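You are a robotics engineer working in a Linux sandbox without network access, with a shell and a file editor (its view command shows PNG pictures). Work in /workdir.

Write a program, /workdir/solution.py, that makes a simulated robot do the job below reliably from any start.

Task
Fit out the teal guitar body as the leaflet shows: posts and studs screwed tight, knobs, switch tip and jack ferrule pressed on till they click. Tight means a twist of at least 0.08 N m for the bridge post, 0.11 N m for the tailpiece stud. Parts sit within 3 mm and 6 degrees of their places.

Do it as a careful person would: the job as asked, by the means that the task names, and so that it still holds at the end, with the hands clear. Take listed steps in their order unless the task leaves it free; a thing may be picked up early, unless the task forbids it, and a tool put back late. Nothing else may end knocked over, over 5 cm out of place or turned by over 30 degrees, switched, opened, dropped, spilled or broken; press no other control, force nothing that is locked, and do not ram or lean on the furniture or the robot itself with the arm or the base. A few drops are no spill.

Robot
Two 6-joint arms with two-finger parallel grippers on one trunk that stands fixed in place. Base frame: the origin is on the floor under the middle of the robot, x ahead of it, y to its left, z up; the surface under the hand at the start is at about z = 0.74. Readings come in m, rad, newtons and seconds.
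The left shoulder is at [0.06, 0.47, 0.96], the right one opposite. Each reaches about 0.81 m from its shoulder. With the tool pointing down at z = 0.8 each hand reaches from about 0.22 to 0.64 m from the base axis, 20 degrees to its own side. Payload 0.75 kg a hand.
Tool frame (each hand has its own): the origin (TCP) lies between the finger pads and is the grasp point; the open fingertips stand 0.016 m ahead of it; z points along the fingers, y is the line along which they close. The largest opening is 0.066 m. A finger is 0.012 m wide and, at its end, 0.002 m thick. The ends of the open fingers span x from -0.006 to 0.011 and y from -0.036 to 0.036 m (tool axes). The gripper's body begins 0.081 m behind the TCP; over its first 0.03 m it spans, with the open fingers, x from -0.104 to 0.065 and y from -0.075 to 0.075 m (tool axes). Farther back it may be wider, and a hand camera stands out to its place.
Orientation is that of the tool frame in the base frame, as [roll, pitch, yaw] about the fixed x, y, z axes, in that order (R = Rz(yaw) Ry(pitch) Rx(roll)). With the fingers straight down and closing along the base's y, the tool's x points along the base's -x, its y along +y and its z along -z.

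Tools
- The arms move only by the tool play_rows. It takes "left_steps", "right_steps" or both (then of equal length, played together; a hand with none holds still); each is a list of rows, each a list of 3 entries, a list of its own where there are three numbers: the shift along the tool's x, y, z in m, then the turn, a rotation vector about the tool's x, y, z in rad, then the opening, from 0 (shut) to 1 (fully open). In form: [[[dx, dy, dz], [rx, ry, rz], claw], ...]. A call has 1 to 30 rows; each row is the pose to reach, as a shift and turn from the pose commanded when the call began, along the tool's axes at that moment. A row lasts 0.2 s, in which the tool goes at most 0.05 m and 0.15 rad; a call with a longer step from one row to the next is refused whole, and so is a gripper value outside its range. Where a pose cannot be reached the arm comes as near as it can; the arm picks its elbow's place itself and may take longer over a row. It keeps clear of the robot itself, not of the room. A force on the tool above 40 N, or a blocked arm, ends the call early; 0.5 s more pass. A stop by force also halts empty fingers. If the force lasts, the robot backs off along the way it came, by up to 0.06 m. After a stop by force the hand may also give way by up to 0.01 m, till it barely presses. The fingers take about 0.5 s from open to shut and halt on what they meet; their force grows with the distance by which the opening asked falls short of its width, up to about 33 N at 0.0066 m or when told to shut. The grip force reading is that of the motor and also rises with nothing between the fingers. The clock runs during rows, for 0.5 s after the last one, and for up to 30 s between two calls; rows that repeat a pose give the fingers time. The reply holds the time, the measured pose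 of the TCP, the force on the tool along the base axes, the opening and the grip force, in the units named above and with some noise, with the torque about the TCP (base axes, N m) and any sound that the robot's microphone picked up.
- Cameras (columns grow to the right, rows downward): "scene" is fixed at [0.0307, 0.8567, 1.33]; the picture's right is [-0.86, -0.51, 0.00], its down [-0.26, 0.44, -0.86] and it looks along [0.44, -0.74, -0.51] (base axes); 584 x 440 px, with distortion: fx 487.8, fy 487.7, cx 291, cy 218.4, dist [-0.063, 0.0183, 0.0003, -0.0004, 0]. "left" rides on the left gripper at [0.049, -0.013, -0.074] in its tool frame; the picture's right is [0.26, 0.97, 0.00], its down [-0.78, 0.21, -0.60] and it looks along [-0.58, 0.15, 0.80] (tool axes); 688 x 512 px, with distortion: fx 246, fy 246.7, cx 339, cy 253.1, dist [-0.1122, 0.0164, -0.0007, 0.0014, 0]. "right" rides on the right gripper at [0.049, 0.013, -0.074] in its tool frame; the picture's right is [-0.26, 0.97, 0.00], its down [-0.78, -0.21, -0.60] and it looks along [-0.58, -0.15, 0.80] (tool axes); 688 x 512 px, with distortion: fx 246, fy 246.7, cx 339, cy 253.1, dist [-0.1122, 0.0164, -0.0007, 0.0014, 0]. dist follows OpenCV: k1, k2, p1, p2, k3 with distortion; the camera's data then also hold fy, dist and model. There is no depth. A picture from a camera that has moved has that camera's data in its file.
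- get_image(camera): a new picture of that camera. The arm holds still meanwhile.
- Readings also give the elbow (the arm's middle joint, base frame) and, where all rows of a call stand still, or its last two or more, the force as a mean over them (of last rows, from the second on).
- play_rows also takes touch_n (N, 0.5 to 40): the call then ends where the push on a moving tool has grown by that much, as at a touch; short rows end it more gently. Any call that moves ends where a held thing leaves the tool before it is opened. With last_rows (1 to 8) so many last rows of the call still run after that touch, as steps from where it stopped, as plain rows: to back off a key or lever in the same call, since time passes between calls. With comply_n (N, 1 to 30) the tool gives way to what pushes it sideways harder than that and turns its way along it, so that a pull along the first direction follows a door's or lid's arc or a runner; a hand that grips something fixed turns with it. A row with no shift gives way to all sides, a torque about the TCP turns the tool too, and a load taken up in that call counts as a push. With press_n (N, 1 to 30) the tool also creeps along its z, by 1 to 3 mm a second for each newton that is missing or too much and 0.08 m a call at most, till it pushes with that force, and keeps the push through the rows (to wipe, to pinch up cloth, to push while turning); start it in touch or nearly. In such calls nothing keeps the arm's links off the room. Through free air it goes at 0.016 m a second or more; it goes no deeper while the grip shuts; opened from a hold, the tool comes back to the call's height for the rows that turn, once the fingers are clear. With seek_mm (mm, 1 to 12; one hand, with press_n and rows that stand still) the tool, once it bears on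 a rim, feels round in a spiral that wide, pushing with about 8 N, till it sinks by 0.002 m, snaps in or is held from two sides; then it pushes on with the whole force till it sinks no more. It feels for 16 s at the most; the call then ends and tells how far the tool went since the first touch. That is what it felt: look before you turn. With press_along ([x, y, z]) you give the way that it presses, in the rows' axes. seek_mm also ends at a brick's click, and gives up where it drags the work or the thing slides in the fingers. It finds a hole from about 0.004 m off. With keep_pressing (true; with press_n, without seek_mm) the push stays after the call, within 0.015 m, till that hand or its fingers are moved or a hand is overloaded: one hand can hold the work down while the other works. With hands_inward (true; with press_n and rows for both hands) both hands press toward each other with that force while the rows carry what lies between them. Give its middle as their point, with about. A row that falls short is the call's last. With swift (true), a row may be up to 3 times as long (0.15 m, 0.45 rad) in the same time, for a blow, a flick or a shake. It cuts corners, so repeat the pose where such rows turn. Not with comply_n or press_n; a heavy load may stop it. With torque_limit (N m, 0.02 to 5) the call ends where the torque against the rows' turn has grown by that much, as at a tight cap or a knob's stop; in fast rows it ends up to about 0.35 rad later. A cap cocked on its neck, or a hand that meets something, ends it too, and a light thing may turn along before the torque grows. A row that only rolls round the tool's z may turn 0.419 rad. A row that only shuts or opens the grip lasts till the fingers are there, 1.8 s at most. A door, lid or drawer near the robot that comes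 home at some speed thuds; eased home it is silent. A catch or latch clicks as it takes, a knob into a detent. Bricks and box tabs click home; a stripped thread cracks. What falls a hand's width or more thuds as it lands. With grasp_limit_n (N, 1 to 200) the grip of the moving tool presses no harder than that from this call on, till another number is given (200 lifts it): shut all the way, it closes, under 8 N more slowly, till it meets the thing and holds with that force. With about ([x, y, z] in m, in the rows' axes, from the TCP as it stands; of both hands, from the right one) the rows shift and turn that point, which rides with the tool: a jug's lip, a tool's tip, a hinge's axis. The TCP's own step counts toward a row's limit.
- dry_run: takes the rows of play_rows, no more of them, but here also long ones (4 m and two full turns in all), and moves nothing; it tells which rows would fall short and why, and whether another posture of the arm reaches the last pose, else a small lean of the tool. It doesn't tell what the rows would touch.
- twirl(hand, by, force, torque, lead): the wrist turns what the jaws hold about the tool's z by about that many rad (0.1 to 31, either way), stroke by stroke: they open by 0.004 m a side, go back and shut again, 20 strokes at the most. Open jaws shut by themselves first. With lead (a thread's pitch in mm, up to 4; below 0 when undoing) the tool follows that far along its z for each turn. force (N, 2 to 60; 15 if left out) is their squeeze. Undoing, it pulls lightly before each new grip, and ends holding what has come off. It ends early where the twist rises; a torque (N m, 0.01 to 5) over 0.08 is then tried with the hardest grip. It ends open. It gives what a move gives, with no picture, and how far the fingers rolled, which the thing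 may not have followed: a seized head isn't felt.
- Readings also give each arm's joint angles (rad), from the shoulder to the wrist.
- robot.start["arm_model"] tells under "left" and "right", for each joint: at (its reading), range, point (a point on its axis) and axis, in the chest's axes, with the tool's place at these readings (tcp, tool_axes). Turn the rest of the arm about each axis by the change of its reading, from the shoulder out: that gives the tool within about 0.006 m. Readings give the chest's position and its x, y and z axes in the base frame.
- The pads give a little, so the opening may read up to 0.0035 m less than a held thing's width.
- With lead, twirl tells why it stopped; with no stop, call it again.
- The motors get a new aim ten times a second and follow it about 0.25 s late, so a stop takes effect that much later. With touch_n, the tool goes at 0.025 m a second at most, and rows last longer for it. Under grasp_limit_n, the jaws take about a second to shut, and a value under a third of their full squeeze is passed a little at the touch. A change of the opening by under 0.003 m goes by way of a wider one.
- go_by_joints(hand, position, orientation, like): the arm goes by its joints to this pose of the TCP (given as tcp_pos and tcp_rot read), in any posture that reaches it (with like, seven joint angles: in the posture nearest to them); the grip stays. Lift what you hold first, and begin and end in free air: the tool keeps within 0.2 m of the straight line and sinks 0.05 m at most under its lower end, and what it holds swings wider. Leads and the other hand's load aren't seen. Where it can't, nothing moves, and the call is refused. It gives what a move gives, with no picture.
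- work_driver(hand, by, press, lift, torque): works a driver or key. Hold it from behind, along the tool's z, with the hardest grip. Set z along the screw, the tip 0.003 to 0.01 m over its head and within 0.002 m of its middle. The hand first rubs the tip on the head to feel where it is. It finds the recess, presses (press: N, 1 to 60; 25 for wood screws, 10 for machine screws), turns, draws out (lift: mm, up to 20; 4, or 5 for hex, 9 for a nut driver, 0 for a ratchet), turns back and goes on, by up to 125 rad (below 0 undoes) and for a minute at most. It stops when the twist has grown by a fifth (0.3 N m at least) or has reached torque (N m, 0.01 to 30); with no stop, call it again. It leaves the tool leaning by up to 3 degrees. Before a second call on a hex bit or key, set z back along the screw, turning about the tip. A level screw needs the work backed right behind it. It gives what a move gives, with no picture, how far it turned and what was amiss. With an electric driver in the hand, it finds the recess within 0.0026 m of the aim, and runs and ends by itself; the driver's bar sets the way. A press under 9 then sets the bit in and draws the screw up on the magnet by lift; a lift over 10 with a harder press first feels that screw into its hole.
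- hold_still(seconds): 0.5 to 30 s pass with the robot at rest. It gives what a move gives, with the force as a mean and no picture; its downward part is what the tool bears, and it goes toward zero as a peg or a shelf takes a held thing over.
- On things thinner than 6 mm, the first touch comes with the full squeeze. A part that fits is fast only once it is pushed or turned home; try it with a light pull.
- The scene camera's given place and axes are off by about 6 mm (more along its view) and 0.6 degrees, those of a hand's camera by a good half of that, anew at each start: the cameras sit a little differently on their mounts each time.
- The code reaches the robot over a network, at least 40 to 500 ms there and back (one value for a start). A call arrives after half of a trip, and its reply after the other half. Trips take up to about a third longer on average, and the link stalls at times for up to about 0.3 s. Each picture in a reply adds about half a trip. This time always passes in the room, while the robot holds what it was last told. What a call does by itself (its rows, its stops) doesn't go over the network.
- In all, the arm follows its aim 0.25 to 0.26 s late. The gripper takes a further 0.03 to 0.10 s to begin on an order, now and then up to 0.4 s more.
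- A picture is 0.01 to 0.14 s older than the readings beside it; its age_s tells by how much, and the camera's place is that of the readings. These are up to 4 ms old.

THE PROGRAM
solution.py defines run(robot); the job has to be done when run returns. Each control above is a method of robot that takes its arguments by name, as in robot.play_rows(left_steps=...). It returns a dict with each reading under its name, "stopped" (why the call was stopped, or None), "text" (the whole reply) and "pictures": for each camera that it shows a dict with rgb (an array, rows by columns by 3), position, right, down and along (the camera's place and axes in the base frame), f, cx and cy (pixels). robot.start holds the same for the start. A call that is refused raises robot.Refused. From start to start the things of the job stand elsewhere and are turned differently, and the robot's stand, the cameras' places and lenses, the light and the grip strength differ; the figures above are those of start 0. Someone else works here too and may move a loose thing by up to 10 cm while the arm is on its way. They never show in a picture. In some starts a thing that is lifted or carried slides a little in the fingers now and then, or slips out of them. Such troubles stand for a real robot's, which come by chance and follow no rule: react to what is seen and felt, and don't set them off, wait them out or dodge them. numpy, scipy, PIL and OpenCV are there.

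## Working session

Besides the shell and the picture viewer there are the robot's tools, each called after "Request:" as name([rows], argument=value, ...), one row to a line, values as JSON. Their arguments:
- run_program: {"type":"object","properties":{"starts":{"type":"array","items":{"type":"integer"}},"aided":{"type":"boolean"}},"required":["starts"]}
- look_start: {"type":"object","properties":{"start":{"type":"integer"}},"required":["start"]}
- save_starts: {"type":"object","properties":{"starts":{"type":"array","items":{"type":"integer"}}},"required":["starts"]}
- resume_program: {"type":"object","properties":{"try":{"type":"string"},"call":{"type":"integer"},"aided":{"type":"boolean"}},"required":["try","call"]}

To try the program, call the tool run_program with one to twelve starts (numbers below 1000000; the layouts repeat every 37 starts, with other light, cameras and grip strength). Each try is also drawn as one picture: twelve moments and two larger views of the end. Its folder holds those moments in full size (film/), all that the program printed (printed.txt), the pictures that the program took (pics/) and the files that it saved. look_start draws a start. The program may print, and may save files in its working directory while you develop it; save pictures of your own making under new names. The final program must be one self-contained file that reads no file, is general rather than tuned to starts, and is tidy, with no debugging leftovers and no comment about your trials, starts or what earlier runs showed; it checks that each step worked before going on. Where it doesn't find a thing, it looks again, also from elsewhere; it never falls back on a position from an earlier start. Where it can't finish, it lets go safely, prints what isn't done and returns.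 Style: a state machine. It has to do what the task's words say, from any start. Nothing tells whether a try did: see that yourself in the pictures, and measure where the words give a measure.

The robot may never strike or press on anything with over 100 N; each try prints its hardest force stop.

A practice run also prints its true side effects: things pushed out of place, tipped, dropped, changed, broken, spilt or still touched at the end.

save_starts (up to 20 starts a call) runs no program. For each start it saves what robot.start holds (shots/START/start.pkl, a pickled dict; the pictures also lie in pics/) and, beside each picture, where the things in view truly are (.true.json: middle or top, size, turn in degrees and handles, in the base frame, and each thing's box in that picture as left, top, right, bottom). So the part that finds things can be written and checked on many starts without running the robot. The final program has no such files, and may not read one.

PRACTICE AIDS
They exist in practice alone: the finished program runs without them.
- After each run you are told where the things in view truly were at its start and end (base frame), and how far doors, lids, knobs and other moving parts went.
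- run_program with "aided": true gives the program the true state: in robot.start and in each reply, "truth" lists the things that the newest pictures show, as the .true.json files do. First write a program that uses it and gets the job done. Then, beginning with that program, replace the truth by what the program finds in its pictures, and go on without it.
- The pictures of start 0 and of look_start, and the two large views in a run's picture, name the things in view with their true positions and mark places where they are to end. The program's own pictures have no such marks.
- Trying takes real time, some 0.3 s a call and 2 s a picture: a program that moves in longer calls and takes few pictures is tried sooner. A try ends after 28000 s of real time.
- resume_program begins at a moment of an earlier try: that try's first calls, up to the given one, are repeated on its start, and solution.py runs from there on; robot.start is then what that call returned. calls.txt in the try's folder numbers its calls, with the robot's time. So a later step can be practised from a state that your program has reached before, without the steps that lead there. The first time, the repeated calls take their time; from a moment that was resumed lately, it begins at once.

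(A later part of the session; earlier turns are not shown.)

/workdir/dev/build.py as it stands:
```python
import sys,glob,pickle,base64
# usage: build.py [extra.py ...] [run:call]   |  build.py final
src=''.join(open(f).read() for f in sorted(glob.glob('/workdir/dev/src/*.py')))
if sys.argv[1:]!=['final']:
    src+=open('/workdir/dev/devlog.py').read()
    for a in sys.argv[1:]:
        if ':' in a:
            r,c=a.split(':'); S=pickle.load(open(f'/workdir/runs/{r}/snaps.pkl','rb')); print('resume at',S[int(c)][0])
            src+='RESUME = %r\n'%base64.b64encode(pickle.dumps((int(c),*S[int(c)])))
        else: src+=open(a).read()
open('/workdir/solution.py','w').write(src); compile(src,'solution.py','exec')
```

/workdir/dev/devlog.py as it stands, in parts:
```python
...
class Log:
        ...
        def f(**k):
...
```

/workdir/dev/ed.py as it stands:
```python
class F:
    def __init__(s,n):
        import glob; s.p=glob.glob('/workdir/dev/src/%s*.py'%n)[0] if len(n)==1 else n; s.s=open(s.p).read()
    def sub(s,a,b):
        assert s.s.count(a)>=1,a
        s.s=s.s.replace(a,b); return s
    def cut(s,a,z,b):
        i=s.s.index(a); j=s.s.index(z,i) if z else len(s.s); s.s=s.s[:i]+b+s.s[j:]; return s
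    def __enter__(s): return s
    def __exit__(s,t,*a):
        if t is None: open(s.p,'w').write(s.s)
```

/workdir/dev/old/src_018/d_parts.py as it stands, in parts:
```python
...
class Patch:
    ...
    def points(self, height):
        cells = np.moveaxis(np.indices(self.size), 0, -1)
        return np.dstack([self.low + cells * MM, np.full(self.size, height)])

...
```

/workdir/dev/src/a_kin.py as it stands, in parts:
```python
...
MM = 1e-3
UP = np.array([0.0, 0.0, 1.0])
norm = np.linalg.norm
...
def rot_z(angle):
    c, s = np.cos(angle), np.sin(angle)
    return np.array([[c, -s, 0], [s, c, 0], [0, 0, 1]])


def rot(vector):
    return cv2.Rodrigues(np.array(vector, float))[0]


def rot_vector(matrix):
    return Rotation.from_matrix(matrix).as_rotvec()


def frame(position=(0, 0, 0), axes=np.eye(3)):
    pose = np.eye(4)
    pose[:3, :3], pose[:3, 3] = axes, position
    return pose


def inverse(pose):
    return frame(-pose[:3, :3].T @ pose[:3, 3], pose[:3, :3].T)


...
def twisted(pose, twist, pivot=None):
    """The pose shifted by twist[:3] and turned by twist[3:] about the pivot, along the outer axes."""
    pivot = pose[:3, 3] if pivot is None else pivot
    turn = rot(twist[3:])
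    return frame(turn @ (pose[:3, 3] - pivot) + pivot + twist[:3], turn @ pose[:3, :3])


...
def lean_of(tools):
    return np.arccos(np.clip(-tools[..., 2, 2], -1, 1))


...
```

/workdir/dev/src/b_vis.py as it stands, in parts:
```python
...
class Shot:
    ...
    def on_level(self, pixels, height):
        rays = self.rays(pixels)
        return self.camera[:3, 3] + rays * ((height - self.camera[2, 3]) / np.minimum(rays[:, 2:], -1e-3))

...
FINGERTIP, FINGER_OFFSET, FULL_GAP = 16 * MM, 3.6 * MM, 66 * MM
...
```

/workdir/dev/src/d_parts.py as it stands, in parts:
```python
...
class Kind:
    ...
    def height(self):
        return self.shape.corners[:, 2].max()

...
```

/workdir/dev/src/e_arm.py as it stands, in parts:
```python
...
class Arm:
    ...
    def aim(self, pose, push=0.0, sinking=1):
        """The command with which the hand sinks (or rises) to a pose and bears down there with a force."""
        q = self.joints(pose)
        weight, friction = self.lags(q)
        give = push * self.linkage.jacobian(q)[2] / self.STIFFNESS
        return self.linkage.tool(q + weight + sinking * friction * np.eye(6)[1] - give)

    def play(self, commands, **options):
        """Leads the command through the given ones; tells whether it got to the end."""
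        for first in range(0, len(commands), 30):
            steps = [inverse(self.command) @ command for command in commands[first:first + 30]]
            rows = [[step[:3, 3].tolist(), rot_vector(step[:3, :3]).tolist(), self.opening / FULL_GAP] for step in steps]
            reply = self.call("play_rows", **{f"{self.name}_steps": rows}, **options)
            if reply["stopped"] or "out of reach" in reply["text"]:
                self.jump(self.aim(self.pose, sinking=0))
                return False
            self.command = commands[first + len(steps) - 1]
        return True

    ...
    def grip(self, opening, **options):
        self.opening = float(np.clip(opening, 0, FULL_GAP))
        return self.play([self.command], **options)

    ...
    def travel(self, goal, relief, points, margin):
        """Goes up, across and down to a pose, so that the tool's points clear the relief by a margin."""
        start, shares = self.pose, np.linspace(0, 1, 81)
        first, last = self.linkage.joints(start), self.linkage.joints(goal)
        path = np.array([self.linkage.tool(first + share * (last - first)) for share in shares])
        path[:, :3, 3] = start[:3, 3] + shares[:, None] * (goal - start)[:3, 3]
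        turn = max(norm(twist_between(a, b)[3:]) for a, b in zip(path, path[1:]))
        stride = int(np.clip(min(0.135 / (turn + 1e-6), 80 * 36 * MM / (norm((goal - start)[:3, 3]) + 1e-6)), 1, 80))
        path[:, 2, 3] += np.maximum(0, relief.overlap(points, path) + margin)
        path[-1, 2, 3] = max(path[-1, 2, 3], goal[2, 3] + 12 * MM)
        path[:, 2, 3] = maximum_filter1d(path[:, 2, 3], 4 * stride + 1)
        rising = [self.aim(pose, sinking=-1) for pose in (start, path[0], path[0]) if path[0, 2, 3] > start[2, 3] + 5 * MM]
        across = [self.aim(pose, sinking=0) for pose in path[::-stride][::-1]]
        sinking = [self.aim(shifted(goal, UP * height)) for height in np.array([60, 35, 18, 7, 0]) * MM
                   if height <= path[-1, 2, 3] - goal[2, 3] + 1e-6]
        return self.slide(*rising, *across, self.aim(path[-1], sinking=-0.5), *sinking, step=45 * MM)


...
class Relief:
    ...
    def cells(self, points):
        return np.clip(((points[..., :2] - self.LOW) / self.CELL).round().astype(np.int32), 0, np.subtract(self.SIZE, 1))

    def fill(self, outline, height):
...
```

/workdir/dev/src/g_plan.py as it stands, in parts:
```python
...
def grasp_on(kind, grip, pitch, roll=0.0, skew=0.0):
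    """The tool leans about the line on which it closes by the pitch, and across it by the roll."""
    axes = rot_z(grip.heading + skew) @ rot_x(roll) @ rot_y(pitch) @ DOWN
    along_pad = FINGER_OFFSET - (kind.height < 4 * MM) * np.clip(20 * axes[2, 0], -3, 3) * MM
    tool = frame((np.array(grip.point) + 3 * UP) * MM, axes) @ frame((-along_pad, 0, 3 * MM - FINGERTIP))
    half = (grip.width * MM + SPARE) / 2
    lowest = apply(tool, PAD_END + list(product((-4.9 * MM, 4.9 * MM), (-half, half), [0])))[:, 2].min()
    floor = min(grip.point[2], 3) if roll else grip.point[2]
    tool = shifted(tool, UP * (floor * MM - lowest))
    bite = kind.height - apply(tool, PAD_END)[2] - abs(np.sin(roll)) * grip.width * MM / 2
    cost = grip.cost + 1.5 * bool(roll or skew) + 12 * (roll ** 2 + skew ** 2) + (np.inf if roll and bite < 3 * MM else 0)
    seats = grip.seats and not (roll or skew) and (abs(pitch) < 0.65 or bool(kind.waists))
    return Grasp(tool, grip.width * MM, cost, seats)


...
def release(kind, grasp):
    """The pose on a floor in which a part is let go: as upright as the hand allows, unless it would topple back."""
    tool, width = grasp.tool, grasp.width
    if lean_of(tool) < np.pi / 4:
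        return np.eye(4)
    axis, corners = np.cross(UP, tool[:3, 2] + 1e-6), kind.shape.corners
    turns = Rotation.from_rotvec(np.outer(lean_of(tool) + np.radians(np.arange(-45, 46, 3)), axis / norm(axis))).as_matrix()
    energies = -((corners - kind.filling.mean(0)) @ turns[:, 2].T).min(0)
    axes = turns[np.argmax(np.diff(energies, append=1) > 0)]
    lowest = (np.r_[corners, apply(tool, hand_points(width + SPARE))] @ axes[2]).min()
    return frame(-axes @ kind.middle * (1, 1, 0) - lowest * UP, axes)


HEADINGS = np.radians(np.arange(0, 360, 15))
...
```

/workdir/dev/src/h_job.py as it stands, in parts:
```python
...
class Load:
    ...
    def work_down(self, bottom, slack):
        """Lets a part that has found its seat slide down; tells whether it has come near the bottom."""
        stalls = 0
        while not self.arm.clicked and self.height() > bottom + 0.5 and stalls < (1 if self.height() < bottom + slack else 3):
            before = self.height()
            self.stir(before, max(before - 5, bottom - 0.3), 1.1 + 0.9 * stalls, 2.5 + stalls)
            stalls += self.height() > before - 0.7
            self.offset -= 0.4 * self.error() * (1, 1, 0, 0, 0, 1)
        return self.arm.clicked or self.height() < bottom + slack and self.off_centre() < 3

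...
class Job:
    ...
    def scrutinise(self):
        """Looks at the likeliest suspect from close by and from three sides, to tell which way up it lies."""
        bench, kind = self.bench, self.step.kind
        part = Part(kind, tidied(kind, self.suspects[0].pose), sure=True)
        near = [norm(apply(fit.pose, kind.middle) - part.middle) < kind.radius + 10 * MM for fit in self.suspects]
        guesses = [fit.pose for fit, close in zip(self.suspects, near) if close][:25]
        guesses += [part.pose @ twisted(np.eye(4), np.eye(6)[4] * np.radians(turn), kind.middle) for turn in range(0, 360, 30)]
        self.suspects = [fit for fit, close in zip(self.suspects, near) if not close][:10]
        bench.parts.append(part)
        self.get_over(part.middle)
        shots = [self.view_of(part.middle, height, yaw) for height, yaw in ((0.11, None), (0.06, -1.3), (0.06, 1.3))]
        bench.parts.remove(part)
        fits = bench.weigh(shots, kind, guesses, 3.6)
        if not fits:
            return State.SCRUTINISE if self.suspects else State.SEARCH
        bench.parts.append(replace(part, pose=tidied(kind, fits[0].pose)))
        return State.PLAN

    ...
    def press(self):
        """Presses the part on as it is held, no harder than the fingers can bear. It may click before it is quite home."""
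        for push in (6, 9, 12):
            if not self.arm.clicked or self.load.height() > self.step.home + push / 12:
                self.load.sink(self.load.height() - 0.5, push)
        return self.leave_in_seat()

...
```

```bash
cd /workdir/dev && cat src/d_parts.py
```

```text
# ---------------------------------------------------------------- the parts

@dataclass
class Grip:
    """Where the fingertips go on a part (mm), its width there, and the heading of the tool's x."""
    point: tuple
    width: float
    heading: float = 0.0
    cost: float = 0.0
    seats: bool = True          # whether the part can be seated when held so


@dataclass(eq=False)
class Kind:
    name: str
    shape: Shape
    face: float                 # the height in mm of the level edges by which it is spotted
    period: float               # the turn after which it looks the same; 0 for a round part
    grips: list
    support: float              # the share of its edges that a clear sighting confirms
    light: tuple = (0, 9)       # the range of its brightness against its surroundings
    yellow: tuple = (-9, 9)     # the range of its yellowness
    shelf: float = TABLE        # the height on which it is laid out
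    squeeze: float = 200        # the hardest grip in N; a thin part would spring from a full one
    waists: tuple = ()          # the heights and widths in mm by which a stepped part can be gripped when it lies

    @cached_property
    def height(self):
        return self.shape.corners[:, 2].max()

    @cached_property
    def radius(self):
        return norm(self.shape.corners[:, :2], axis=1).max()

    @cached_property
    def middle(self):
        return UP * self.height / 2

    @cached_property
    def filling(self):
        """Points all through the solid."""
        corners = self.shape.corners
        points = np.random.default_rng(0).uniform(corners.min(0), corners.max(0), (1500, 3))
        return points[self.shape.holds(points, -0.4)][:250]

    @cached_property
    def cloud(self):
        """Points on the edges and within, close enough that no pin fits between them."""
        points = np.r_[self.shape.corners, self.shape.table[:, :3], self.filling]
        return points[np.unique(points // (4 * MM), axis=0, return_index=True)[1]]

    @cached_property
    def turns(self):
        """The turns that leave it as it was."""
        return np.array([spun(angle) for angle in np.arange(0, 2 * np.pi - 1e-6, self.period or np.pi / 12)])

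    def attitudes(self):
        """Turns that bring each of its distinct sides to the top."""
        for tilt in np.radians(np.arange(0, 181, 15)):
            count = 2 * round(np.sin(tilt) * self.period / np.radians(30))
            for turn in np.linspace(0, self.period, max(1, count), endpoint=False):
                yield rot_y(tilt) @ rot_z(turn)


def pickup_shape(dot_weight):
    shape = Shape().box((37.6, 69.6), (0, 24), weights=(0.4, 0.4, 0)).loop(rectangle((36.4, 67.8)), 24.8)
    for x in (-9, 9):
        for y in np.arange(-2.5, 3) * 10.3:
            shape.circle(2.35, 25, (x, y), dot_weight)
    return shape


def ring_shape():
    shape, outside, window = Shape(), rectangle((46.7, 89.7)), rectangle((39.2, 71.2))
    for side in (1, -1):
        shape.box((3.75, 89.7), (0, 8), (side * 21.475, 0), (0, 0, 0))
        shape.box((46.7, 9.25), (0, 8), (0, side * 40.225), (0, 0, 0))
    for corner in outside:
        shape.line((*corner, 0), (*corner, 8), 0.4)
    return shape.loop(outside, 8).loop(outside, 0, 0.4).loop(window, 8).loop(window, 0, 0.4)


def bridge_shape():
    shape = Shape().box((12.9, 91.2), (0, 9.9), weights=(0.3, 0.3, 1))
    for k in np.arange(-2.5, 3):
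        shape.box((5.7, 8.9), (9.9, 11), (1.4 * k, 10.25 * k), (0.4, 0, 0.2))
        shape.box((1.5, 6), (11, 13), (1.4 * k, 10.25 * k), (0, 0, 0))
    return shape.circle(3.2, 9.9, (0, 37), 2).circle(3.2, 9.9, (0, -37), 2)


def tailpiece_shape():
    shape = Shape().box((16.8, 101.7), (0, 4.1), weights=(1, 1, 0.7))
    shape.box((17.5, 58), (4.1, 9.3), weights=(0.2, 0.3, 0.5)).box((13, 54), (9.3, 11.5), weights=(0, 0, 0))
    return shape.circle(4.9, 4.1, (0, 41)).circle(4.9, 4.1, (0, -41))


def guard_shape():
    outline = [(-72.1, 23.7), (-75.6, 3.6), (-76.9, -6.3), (-76, -12.6), (-72.9, -18.2), (-66.3, -21.5), (-57.1, -21.8),
               (-47.1, -19.7), (-37.2, -17.3), (-25.7, -16), (-14.2, -15.5), (-2.8, -16.1), (8.6, -17.4), (20.1, -19.7),
               (31.5, -22), (42.9, -23.5), (54.3, -24.1), (64.3, -22.9), (70.3, -20.1), (74.9, -15.6), (77.3, -9.1),
               (77.3, -2.1), (74.6, 7.7), (68.3, 23.7)]
    shape = Shape(spacing=2).box((154, 47.5), (0, 2.9), weights=(0, 0, 0)).loop(outline, 3, change=BRIGHTER)
    return shape.circle(2.6, 3, (-55, 2.5), 2).circle(2.6, 3, (55, -2.5), 2)


def knob_shape():
    shape = Shape().cone((12.3, 11.45), (0, 14.2), weights=(0.7, 1, 0.8)).circle(3.2, 0, weight=2)
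    return shape.cone(7.6, (14.2, 15.3), weights=(0, 0, 1))


def post_shape():
    shape = Shape().cone(3.8, (0, 11.5), weights=(0.2, 0.5, 0)).cone(9.6, (11.5, 18.6), weights=(0.2, 0.3, 1))
    return shape.cone(2.2, (18.6, 29.1), weights=(0, 0.7, 0.7))


def stud_shape():
    shape = Shape().cone(3.9, (0, 16.6), weights=(0.5, 1, 0))
    return shape.cone(8.4, (16.6, 30.7), weights=(1, 1, 0)).circle(8.2, 30.8)


def ferrule_shape():
    shape = Shape().cone(6, (0, 11.3), weights=(0.2, 0.3, 0))
    return shape.cone(9.6, (11.3, 20), weights=(0.2, 0.3, 1)).circle(2.9, 20, change=DARKER)


class TipShape(Shape):
    """A cone under a dome."""

    RADIUS, CENTRE = 5.4, 13 * UP

    def __init__(self):
        super().__init__()
        self.cone((4.3, self.RADIUS), (0, 13), weights=(1, 1, 0)).cone((self.RADIUS, 2), (13, 18), weights=(0, 0, 0))

    def outlines(self, eye):
        sight = (eye / MM - self.CENTRE) / norm(eye / MM - self.CENTRE)
        normals = around(1, 24)[:, :2] @ np.linalg.svd(sight[None])[2][1:]
        normals = self.RADIUS * normals[normals[:, 2] > -0.2]
        return super().outlines(eye) + [self.rows(self.CENTRE + normals, np.cross(sight, normals) * np.pi / 12, 1)]


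def washer_shape():
    return Shape().cone(16.7, (0, 1.6), weights=(0.2, 0, 1)).circle(6.4, 1.6)


def rack_shape():
    shape = Shape(spacing=3).box((34, 170), (0, 20), weights=(0.3, 0, 0.4))
    for y in (-66, -22, 22, 66):
        shape.circle(4.2, 20, (0, y), 2, DARKER)
    return shape


def tray_shape():
    """The tray with its holders, in the frame of the pickguard that lies on it."""
    shape = Shape().box((172, 142), (-17, -11), (0, -40)).box((11, 64), (-11, 0), (-36, -2))
    shape.box((11, 64), (-11, 0), (36, -2)).cone(12, (-11, 3), (53, -80))
    return shape.cone(4, (-11, 5), (0, -80)).cone(9, (-11, -1), (-58, -80))


def bar_grips(width, z, offset):
    return [Grip((0, y, z), width, np.pi / 2, abs(y) / 20) for y in (0, -offset, offset)]


SILVERY, GOLDEN = (-9, 0.17), (0.33, 9)
POST = Kind("bridge post", post_shape(), 18.6, 0, [Grip((0, 0, 12.5), 19)], 0.75, yellow=SILVERY,
            waists=((15, 19), (4, 7.6)))
STUD = Kind("tailpiece stud", stud_shape(), 31, 0, [Grip((0, 0, 20), 17)], 0.75, yellow=GOLDEN,
            waists=((23.5, 17), (7, 7.8)))
FERRULE = Kind("jack ferrule", ferrule_shape(), 20, 0, [Grip((0, 0, 16), 20)], 0.75, yellow=SILVERY,
               waists=((15.5, 20), (4, 12)))
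TIP = Kind("switch tip", TipShape(), 13, 0, [Grip((0, 0, 6), 10)], 0.72, (0.75, 9), (-9, 0.35))
VOLUME_KNOB = Kind("amber knob", knob_shape(), 14.75, 0, [Grip((0, 0, 4), 24)], 0.75, yellow=GOLDEN)
TONE_KNOB = Kind("black knob", knob_shape(), 14.75, 0, [Grip((0, 0, 4), 24)], 0.75, (0, 0.8), (-9, 0.25))
WASHER = Kind("switch washer", washer_shape(), 1.6, 0, [Grip((0, 0, -1.3), 33)], 0.8, (0.95, 9),
              shelf=TABLE + 16 * MM, squeeze=7.5)
GUARD = Kind("pickguard", guard_shape(), 3, 2 * np.pi, [Grip((-12, 4, -0.6), 39, turn) for turn in (0, np.pi)], 0.8,
             shelf=TABLE + 17 * MM)
BLACK_PICKUP = Kind("black pickup", pickup_shape(0.6), 25, np.pi, bar_grips(38, 17.5, 22), 0.65, (0, 0.6))
SILVER_PICKUP = Kind("silver pickup", pickup_shape(0.1), 25, np.pi, bar_grips(38, 17.5, 22), 0.6, (0.7, 9), SILVERY)
RING = Kind("pickup ring", ring_shape(), 8, np.pi,
            bar_grips(47, 2, 30) + [Grip((0, y, 2), 9, 0, 2, False) for y in (-40.3, 40.3)], 0.8, (0.85, 9))
BRIDGE = Kind("bridge", bridge_shape(), 9.9, np.pi, bar_grips(14, 2.5, 24), 0.75, yellow=(-9, 0.3))
TAILPIECE = Kind("tailpiece", tailpiece_shape(), 4.1, np.pi, bar_grips(18, 2.5, 20), 0.7, yellow=GOLDEN)
RACK = Kind("rack", rack_shape(), 20, np.pi, [], 0.7)
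TRAY = tray_shape()


class Fixing(Enum):
    LAID = auto()       # it only lies in its place
    GUIDED = auto()     # it slides into or over something
    PRESSED = auto()
    SCREWED = auto()


@dataclass
class Thread:
    """The height (mm) of a screw's base where its thread begins, the twist (N m) that is tight, and the grip for turning."""
    start: float
    torque: float
    grip: Grip
    pitch: float = 1.25


@dataclass(eq=False)
class Step:
    """A part's place on the body, and the heights (mm) of its base where it meets its seat and when it is home."""
    kind: Kind
    at: tuple
    entry: float
    home: float
    fixing: Fixing
    thread: Thread = None

    @property
    def leeway(self):
        """How many mm over its home a part may seem to stand that is in its seat but not fast yet."""
        return 2.7 + (self.thread.start - self.home if self.thread else 5 * (self.fixing is Fixing.PRESSED))

    def seat(self, height=None):
        return frame(np.array([*self.at, self.home if height is None else height]) * MM)

    def standing(self, pose):
        """How many mm over its home the part stands at a pose in the body's frame; infinite if it is off its seat."""
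        kind = self.kind
        x, y, z = (apply(pose, kind.middle) - apply(self.seat(), kind.middle)) / MM
        turn = abs(wrapped(yaw_of(pose), kind.period)) if kind.period else 0
        return z if np.hypot(x, y) < 2.6 and tilt_of(pose) < 0.1 and turn < 0.06 and z > -4 else np.inf


LEAFLET = [
    *(Step(POST, at, 0, -11.2, Fixing.SCREWED, Thread(-6, 0.08, Grip((0, 0, 14.2), 20))) for at in POST_HOLES),
    Step(TAILPIECE, np.mean(STUD_HOLES, 0), 0, 0, Fixing.LAID),
    *(Step(STUD, at, 4.6, -11.8, Fixing.SCREWED, Thread(-4, 0.11, Grip((0, 0, 26.5), 17))) for at in STUD_HOLES),
    Step(BRIDGE, np.mean(POST_HOLES, 0), 17.6, 6.7, Fixing.GUIDED),
    Step(BLACK_PICKUP, CAVITIES[0], 0, -15, Fixing.GUIDED),
    Step(SILVER_PICKUP, CAVITIES[1], 0, -15, Fixing.GUIDED),
    *(Step(RING, at, 9.5, 0, Fixing.GUIDED) for at in CAVITIES),
    Step(GUARD, np.mean(GUARD_PINS, 0), 5.9, 0, Fixing.GUIDED),
    Step(FERRULE, JACK_HOLE, 0, -11.5, Fixing.PRESSED),
    Step(WASHER, SWITCH, 3.9, 0, Fixing.GUIDED),
    Step(TIP, SWITCH, 14.5, 5.7, Fixing.PRESSED),
    *(Step(TONE_KNOB, at, 11.5, 2.3, Fixing.PRESSED) for at in TONE_POTS),
    *(Step(VOLUME_KNOB, at, 11.5, 2.3, Fixing.PRESSED) for at in VOLUME_POTS),
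]


# ---------------------------------------------------------------- spotting parts

class Patch:
    """A level rectangle of the room as a raster whose cells are a whole number of mm wide."""

    def __init__(self, low, high, coarseness=1):
        self.low, self.coarseness, self.cell = np.array(low, float), coarseness, coarseness * MM
        self.size = tuple(cv2.getOptimalDFTSize(round(n)) for n in (np.array(high) - low) / self.cell)

    def spectrum(self, shots, height):
        """The transform of the edges on which the shots agree at a height, as complex numbers of doubled direction."""
        fine = np.moveaxis(np.indices(np.multiply(self.size, self.coarseness)), 0, -1) - (self.coarseness - 1) / 2
        points = np.dstack([self.low + fine * MM, np.full(fine.shape[:2], height)]).astype(np.float32)
        total, weights = 0, 3.0
        for shot in shots:
            pixels, sight = shot.project(points), shot.camera[:3, 3] - points
            seen = cv2.erode(shot.shows(pixels).astype(np.uint8), np.ones((3, 3)))
            weight = seen * (sight[..., 2] / (sight ** 2).sum(2)) ** 4
            image = cv2.GaussianBlur(sample(shot.image, pixels), (0, 0), 0.7)
            edges = ((cv2.Sobel(image, -1, 0, 1) / 8 + 1j * cv2.Sobel(image, -1, 1, 0) / 8) ** 2).sum(2)
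            total = total + weight * edges / (abs(edges) + cv2.GaussianBlur(abs(edges), (0, 0), 2) + 4.0 ** 2)
            weights = weights + weight
        edges = (total / weights).reshape(self.size[0], self.coarseness, self.size[1], -1).mean((1, 3))
        return fft2((edges - 0.8 * gaussian_filter(edges, 4)).astype(np.complex64))

    def matches(self, spectra, points, tangents, weights, span):
        """For each turn of some edges, as seen from above, the map of how well they match."""
        for yaw in np.arange(0, span + 1e-6, 2.5 * self.cell / norm(points[:, :2], axis=1).max()):
            cells = (points @ rot_z(yaw).T / self.cell).round().astype(int)
            normals = (tangents[:, 1] - 1j * tangents[:, 0]) * np.exp(1j * yaw)
            template = np.zeros(self.size, np.complex64)
            np.add.at(template, (cells[:, 0], cells[:, 1]), weights * normals ** 2 / (abs(normals) + 1e-9))
            template /= np.maximum(abs(template), self.cell)
            yield yaw, ifft2(spectra * fft2(template / abs(template).sum() ** 0.6).conj()).real

    def peaks(self, scores, count):
        """The cells and places of the highest peaks of a map."""
        cells = np.argwhere((scores == cv2.dilate(scores, np.ones((13, 13)))) & (scores > 0.1))
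        cells = sorted(map(tuple, cells), key=lambda cell: -scores[cell])[:count]
        return [(cell, self.low + np.array(cell) * self.cell) for cell in cells]


def spot_upright(shots, patch, kind, floor):
    """The likeliest poses of parts of a kind that stand upright on a floor."""
    table = kind.shape.edges(UP)
    weights = table[:, 9] * (abs(table[:, 2] / MM - kind.face) < 0.6)
    spectrum = patch.spectrum(shots, floor + kind.face * MM)
    best, yaws = np.zeros(patch.size, np.float32), np.zeros(patch.size)
    for yaw, scores in patch.matches(spectrum, table[:, :3], table[:, 3:6], weights, kind.period):
        yaws[scores > best], best = yaw, np.maximum(best, scores)
    return [frame((*place, floor), rot_z(yaws[cell])) for cell, place in patch.peaks(best, 4 if kind.period else 8)]


def spot_fallen(shots, kind, relief):
    """Likely poses of a part that may lie anyhow, best first: its looks from all sides are matched under each camera."""
    coarseness = int(1 + kind.radius / 0.035)
    views = [(shot, Patch(shot.camera[:2, 3] - (0.09, 0.12), shot.camera[:2, 3] + (0.15, 0.12), coarseness), level)
             for shot in shots for level in np.linspace(TABLE, FACE, 3) + kind.height / 2]
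    spectra, guesses = np.array([patch.spectrum([shot], level) for shot, patch, level in views]), []
    for attitude in kind.attitudes():
        table = kind.shape.evened().edges(kind.middle + attitude[2])
        points, tangents = (table[:, :3] - kind.middle) @ attitude.T, table[:, 3:6] @ attitude.T
        best, yaws = np.zeros(spectra.shape, np.float32), np.zeros(spectra.shape, np.float32)
        for yaw, scores in views[0][1].matches(spectra, points, tangents, table[:, 9], 2 * np.pi):
            yaws[scores > best], best = yaw, np.maximum(best, scores)
        for (shot, patch, level), scores, turns in zip(views, best, yaws):
            for cell, place in patch.peaks(scores, 2):
                sight = (shot.camera[:3, 3] - (*place, level)) / norm(shot.camera[:3, 3] - (*place, level))
                pose = frame((*place, level), rot(np.cross(UP, sight)) @ rot_z(turns[cell]) @ attitude) @ frame(-kind.middle)
                shifts = np.arange(-16, 17, 2)[:, None] * MM * sight
                lowest = np.argmax(relief.buries(apply(pose, kind.filling) + shifts[:, None]) < 0.05)
                if lowest:
                    guesses.append((scores[cell], shifted(pose, shifts[lowest])))
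    return [pose for _, pose in sorted(guesses, key=lambda guess: -guess[0])]


def colour_at(shots, points):
    """The median colour of some points over the shots that show them."""
    colours = [sample(shot.image, pixels)[shot.shows(pixels)] for shot in shots for pixels in [shot.project(points)]]
    colours = np.concatenate(colours)
    return np.median(colours, axis=0) + (1, 0, 0) if len(colours) else np.array([1.0, 0, 0])


def colour_misfit(shots, kind, pose):
    """How far the colour at a pose lies outside the ranges of a kind."""
    outer = kind.filling[norm(kind.filling[:, :2], axis=1) > (0 if kind.period else 0.7 * kind.radius)]
    light, _, yellow = colour_at(shots, apply(pose, outer))
    beside = colour_at(shots, pose[:3, 3] + around(kind.radius + 15 * MM))[0]
    return sum(abs(value - np.clip(value, *limits))
               for value, limits in ((light / beside, kind.light), (yellow / light, kind.yellow)))
```

```bash
cd /workdir/dev && grep -n -B2 -A8 "def on_level" src/*.py; grep -n on_level *.py | head; python3 - <<'E'
from ed import *
with F('d') as f:
    f.sub('"""The height (mm) of a screw\'s base where its thread begins, the twist (N m) that is tight, and the grip for turning."""','"""The height (mm) of a screw\'s base where the thread begins, the twist (N m) that is tight, and how to turn it."""')
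    f.sub('''                pose = frame((*place, level), rot(np.cross(UP, sight)) @ rot_z(turns[cell]) @ attitude) @ frame(-kind.middle)
''','''                axes = rot(np.cross(UP, sight)) @ rot_z(turns[cell]) @ attitude
                pose = frame((*place, level), axes) @ frame(-kind.middle)
''')
    f.sub('"""Likely poses of a part that may lie anyhow, best first: its looks from all sides are matched under each camera."""','"""Likely poses of a part that may lie anyhow, best first. Its looks from all sides are matched to each shot."""')
with F('e') as f:
    f.sub('''            steps = [inverse(self.command) @ command for command in commands[first:first + 30]]
            rows = [[step[:3, 3].tolist(), rot_vector(step[:3, :3]).tolist(), self.opening / FULL_GAP] for step in steps]
''','''            steps, claw = inverse(self.command) @ np.array(commands[first:first + 30]), self.opening / FULL_GAP
            rows = [[step[:3, 3].tolist(), rot_vector(step[:3, :3]).tolist(), claw] for step in steps]
''')
    f.sub('''        rising = [self.aim(pose, sinking=-1) for pose in (start, path[0], path[0]) if path[0, 2, 3] > start[2, 3] + 5 * MM]
''','''        rising = [self.aim(pose, sinking=-1) for pose in (start, path[0], path[0]) if (path[0] - start)[2, 3] > 5 * MM]
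''')
    f.sub('''        return np.clip(((points[..., :2] - self.LOW) / self.CELL).round().astype(np.int32), 0, np.subtract(self.SIZE, 1))
''','''        cells = ((points[..., :2] - self.LOW) / self.CELL).round().astype(np.int32)
        return np.clip(cells, 0, np.subtract(self.SIZE, 1))
''')
with F('g') as f:
    f.sub('''    cost = grip.cost + 1.5 * bool(roll or skew) + 12 * (roll ** 2 + skew ** 2) + (np.inf if roll and bite < 3 * MM else 0)
''','''    cost = np.inf if roll and bite < 3 * MM else grip.cost + 1.5 * bool(roll or skew) + 12 * (roll ** 2 + skew ** 2)
''')
    f.sub('''    turns = Rotation.from_rotvec(np.outer(lean_of(tool) + np.radians(np.arange(-45, 46, 3)), axis / norm(axis))).as_matrix()
''','''    angles = lean_of(tool) + np.radians(np.arange(-45, 46, 3))
    turns = Rotation.from_rotvec(np.outer(angles, axis / norm(axis))).as_matrix()
''')
with F('h') as f:
    f.sub('''        while not self.arm.clicked and self.height() > bottom + 0.5 and stalls < (1 if self.height() < bottom + slack else 3):
            before = self.height()
''','''        while not self.arm.clicked and self.height() > bottom + (slack if stalls else 0.5) and stalls < 3:
            before = self.height()
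''')
    f.sub('''        guesses += [part.pose @ twisted(np.eye(4), np.eye(6)[4] * np.radians(turn), kind.middle) for turn in range(0, 360, 30)]
''','''        guesses += [part.pose @ twisted(np.eye(4), np.eye(6)[4] * turn, kind.middle) for turn in HEADINGS[::2]]
''')
    f.sub('"""Presses the part on as it is held, no harder than the fingers can bear. It may click before it is quite home."""','"""Presses the part on as it is held, no harder than the fingers can bear. It may click before it is home."""')
E
awk 'length>120 {print FILENAME":"FNR": "length}' src/*.py
```

```text
src/b_vis.py-50-        return np.c_[flat, np.ones(len(flat))] @ self.camera[:3, :3].T
src/b_vis.py-51-
src/b_vis.py:52:    def on_level(self, pixels, height):
src/b_vis.py-53-        rays = self.rays(pixels)
src/b_vis.py-54-        return self.camera[:3, 3] + rays * ((height - self.camera[2, 3]) / np.minimum(rays[:, 2:], -1e-3))
src/b_vis.py-55-
src/b_vis.py-56-    def shows(self, pixels):
src/b_vis.py-57-        return sample(self.free, pixels, cv2.INTER_NEAREST) > 0
src/b_vis.py-58-
src/b_vis.py-59-    def contour(self, points, tangents):
src/b_vis.py-60-        """Pixels of edge points, their unit normals, and the length in pixels that each stands for."""
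```

```bash
cd /workdir/dev && python3 - <<'E'
from ed import *
with F('b') as f:
    f.sub('''    def on_level(self, pixels, height):
        rays = self.rays(pixels)
        return self.camera[:3, 3] + rays * ((height - self.camera[2, 3]) / np.minimum(rays[:, 2:], -1e-3))

''','')
E
grep -n "rays" src/*.py; cat src/a_kin.py; python3 build.py
```

```text
src/b_vis.py:46:    def rays(self, pixels):
"""Fits out the guitar body in the order of its leaflet.

Everything is placed by sight: wire-frame models of the fingers, the body and the parts are fitted
to the edges in the hand cameras' pictures. The body doubles as the calibration target of the arms.
Poses are 4 x 4 matrices in metres; the models' own measures are given in millimetres.
"""
from collections import Counter
from copy import copy
from dataclasses import dataclass, field, replace
from enum import Enum, auto
from functools import cached_property
from itertools import product

import cv2
import numpy as np
from scipy.fft import fft2, ifft2
from scipy.interpolate import CubicSpline
from scipy.ndimage import gaussian_filter, gaussian_filter1d, maximum_filter1d
from scipy.spatial.transform import Rotation

MM = 1e-3
UP = np.array([0.0, 0.0, 1.0])
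norm = np.linalg.norm


# ---------------------------------------------------------------- poses

def rot_x(angle):
    c, s = np.cos(angle), np.sin(angle)
    return np.array([[1, 0, 0], [0, c, -s], [0, s, c]])


def rot_y(angle):
    c, s = np.cos(angle), np.sin(angle)
    return np.array([[c, 0, s], [0, 1, 0], [-s, 0, c]])


def rot_z(angle):
    c, s = np.cos(angle), np.sin(angle)
    return np.array([[c, -s, 0], [s, c, 0], [0, 0, 1]])


def rot(vector):
    return cv2.Rodrigues(np.array(vector, float))[0]


def rot_vector(matrix):
    return Rotation.from_matrix(matrix).as_rotvec()


def frame(position=(0, 0, 0), axes=np.eye(3)):
    pose = np.eye(4)
    pose[:3, :3], pose[:3, 3] = axes, position
    return pose


def inverse(pose):
    return frame(-pose[:3, :3].T @ pose[:3, 3], pose[:3, :3].T)


def apply(pose, points):
    return points @ pose[:3, :3].T + pose[:3, 3]


def spun(angle):
    return frame(axes=rot_z(angle))


def shifted(pose, shift):
    return frame(pose[:3, 3] + shift, pose[:3, :3])


def twisted(pose, twist, pivot=None):
    """The pose shifted by twist[:3] and turned by twist[3:] about the pivot, along the outer axes."""
    pivot = pose[:3, 3] if pivot is None else pivot
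    turn = rot(twist[3:])
    return frame(turn @ (pose[:3, 3] - pivot) + pivot + twist[:3], turn @ pose[:3, :3])


def twist_between(first, second):
    return np.r_[second[:3, 3] - first[:3, 3], rot_vector(second[:3, :3] @ first[:3, :3].T)]


def wrapped(angle, period=2 * np.pi):
    return (angle + period / 2) % period - period / 2


def yaw_of(pose):
    return np.arctan2(pose[1, 0], pose[0, 0])


def tilt_of(pose):
    return np.arccos(np.clip(pose[2, 2], -1, 1))


def lean_of(tools):
    return np.arccos(np.clip(-tools[..., 2, 2], -1, 1))


def apart(first, second):
    """The level distance between two poses."""
    return norm(first[:2, 3] - second[:2, 3])


def around(radius, count=16):
    angles = np.arange(count) * 2 * np.pi / count
    return radius * np.c_[np.cos(angles), np.sin(angles), 0 * angles]


# ---------------------------------------------------------------- kinematics

class Linkage:
    """One arm's six joints: waist, shoulder, elbow, forearm roll, wrist pitch, wrist roll."""

    TOOL = np.array([[0.0, 0, 1], [0, 1, 0], [-1, 0, 0]])
    UPPER, BEND, FORE, HAND = 0.30594, 0.1961, 0.3, 0.19973

    def __init__(self, shoulder):
        self.shoulder = np.array(shoulder, float)

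    def chain(self, q):
        """The tool's pose, a point on each joint's axis, and the axes."""
        waist = rot_z(q[0])
        elbow = self.shoulder + waist @ rot_y(q[1] + self.BEND)[:, 2] * self.UPPER
        fore = waist @ rot_y(q[1] + q[2] - np.pi / 2)
        wrist = elbow + fore[:, 0] * self.FORE
        hand = fore @ rot_x(q[3]) @ rot_y(q[4])
        tool = frame(wrist + hand[:, 0] * self.HAND, hand @ rot_x(q[5]) @ self.TOOL)
        points = np.array([self.shoulder, self.shoulder, elbow, wrist, wrist, wrist])
        return tool, points, np.array([UP, waist[:, 1], waist[:, 1], fore[:, 0], hand[:, 1], hand[:, 0]])

    def tool(self, q):
        return self.chain(q)[0]

    def jacobian(self, q):
        tool, points, axes = self.chain(q)
        return np.r_[np.cross(axes, tool[:3, 3] - points).T, axes.T]

    def wrist(self, pose):
        """The way from the shoulder to the wrist."""
        return pose[..., :3, 3] - pose[..., :3, 2] * self.HAND - self.shoulder

    def stretch(self, pose):
        return norm(self.wrist(pose), axis=-1)

    def joints(self, pose):
        """The joint angles for a pose or an array of poses."""
        wrist, stretch = self.wrist(pose), self.stretch(pose)
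        upper, fore, span = self.UPPER, self.FORE, np.clip(stretch, 0.02, self.UPPER + self.FORE - 1e-5)
        waist = np.arctan2(wrist[..., 1], wrist[..., 0])
        shoulder = (np.arccos(wrist[..., 2] / stretch) - self.BEND
                    - np.arccos((upper ** 2 + span ** 2 - fore ** 2) / (2 * upper * span)))
        elbow = np.pi + self.BEND - np.arccos((upper ** 2 + fore ** 2 - span ** 2) / (2 * upper * fore))
        dip = shoulder + elbow - np.pi / 2
        ahead = np.stack([np.cos(waist) * np.cos(dip), np.sin(waist) * np.cos(dip), -np.sin(dip)], -1)
        across = np.stack([-np.sin(waist), np.cos(waist), 0 * waist], -1)
        m = np.stack([ahead, across, np.cross(ahead, across)], -2) @ pose[..., :3, :3] @ self.TOOL.T
        return np.stack([waist, shoulder, elbow, np.arctan2(m[..., 1, 0], -m[..., 2, 0]),
                         np.arccos(np.clip(m[..., 0, 0], -1, 1)), np.arctan2(m[..., 0, 1], m[..., 0, 2])], -1)
```

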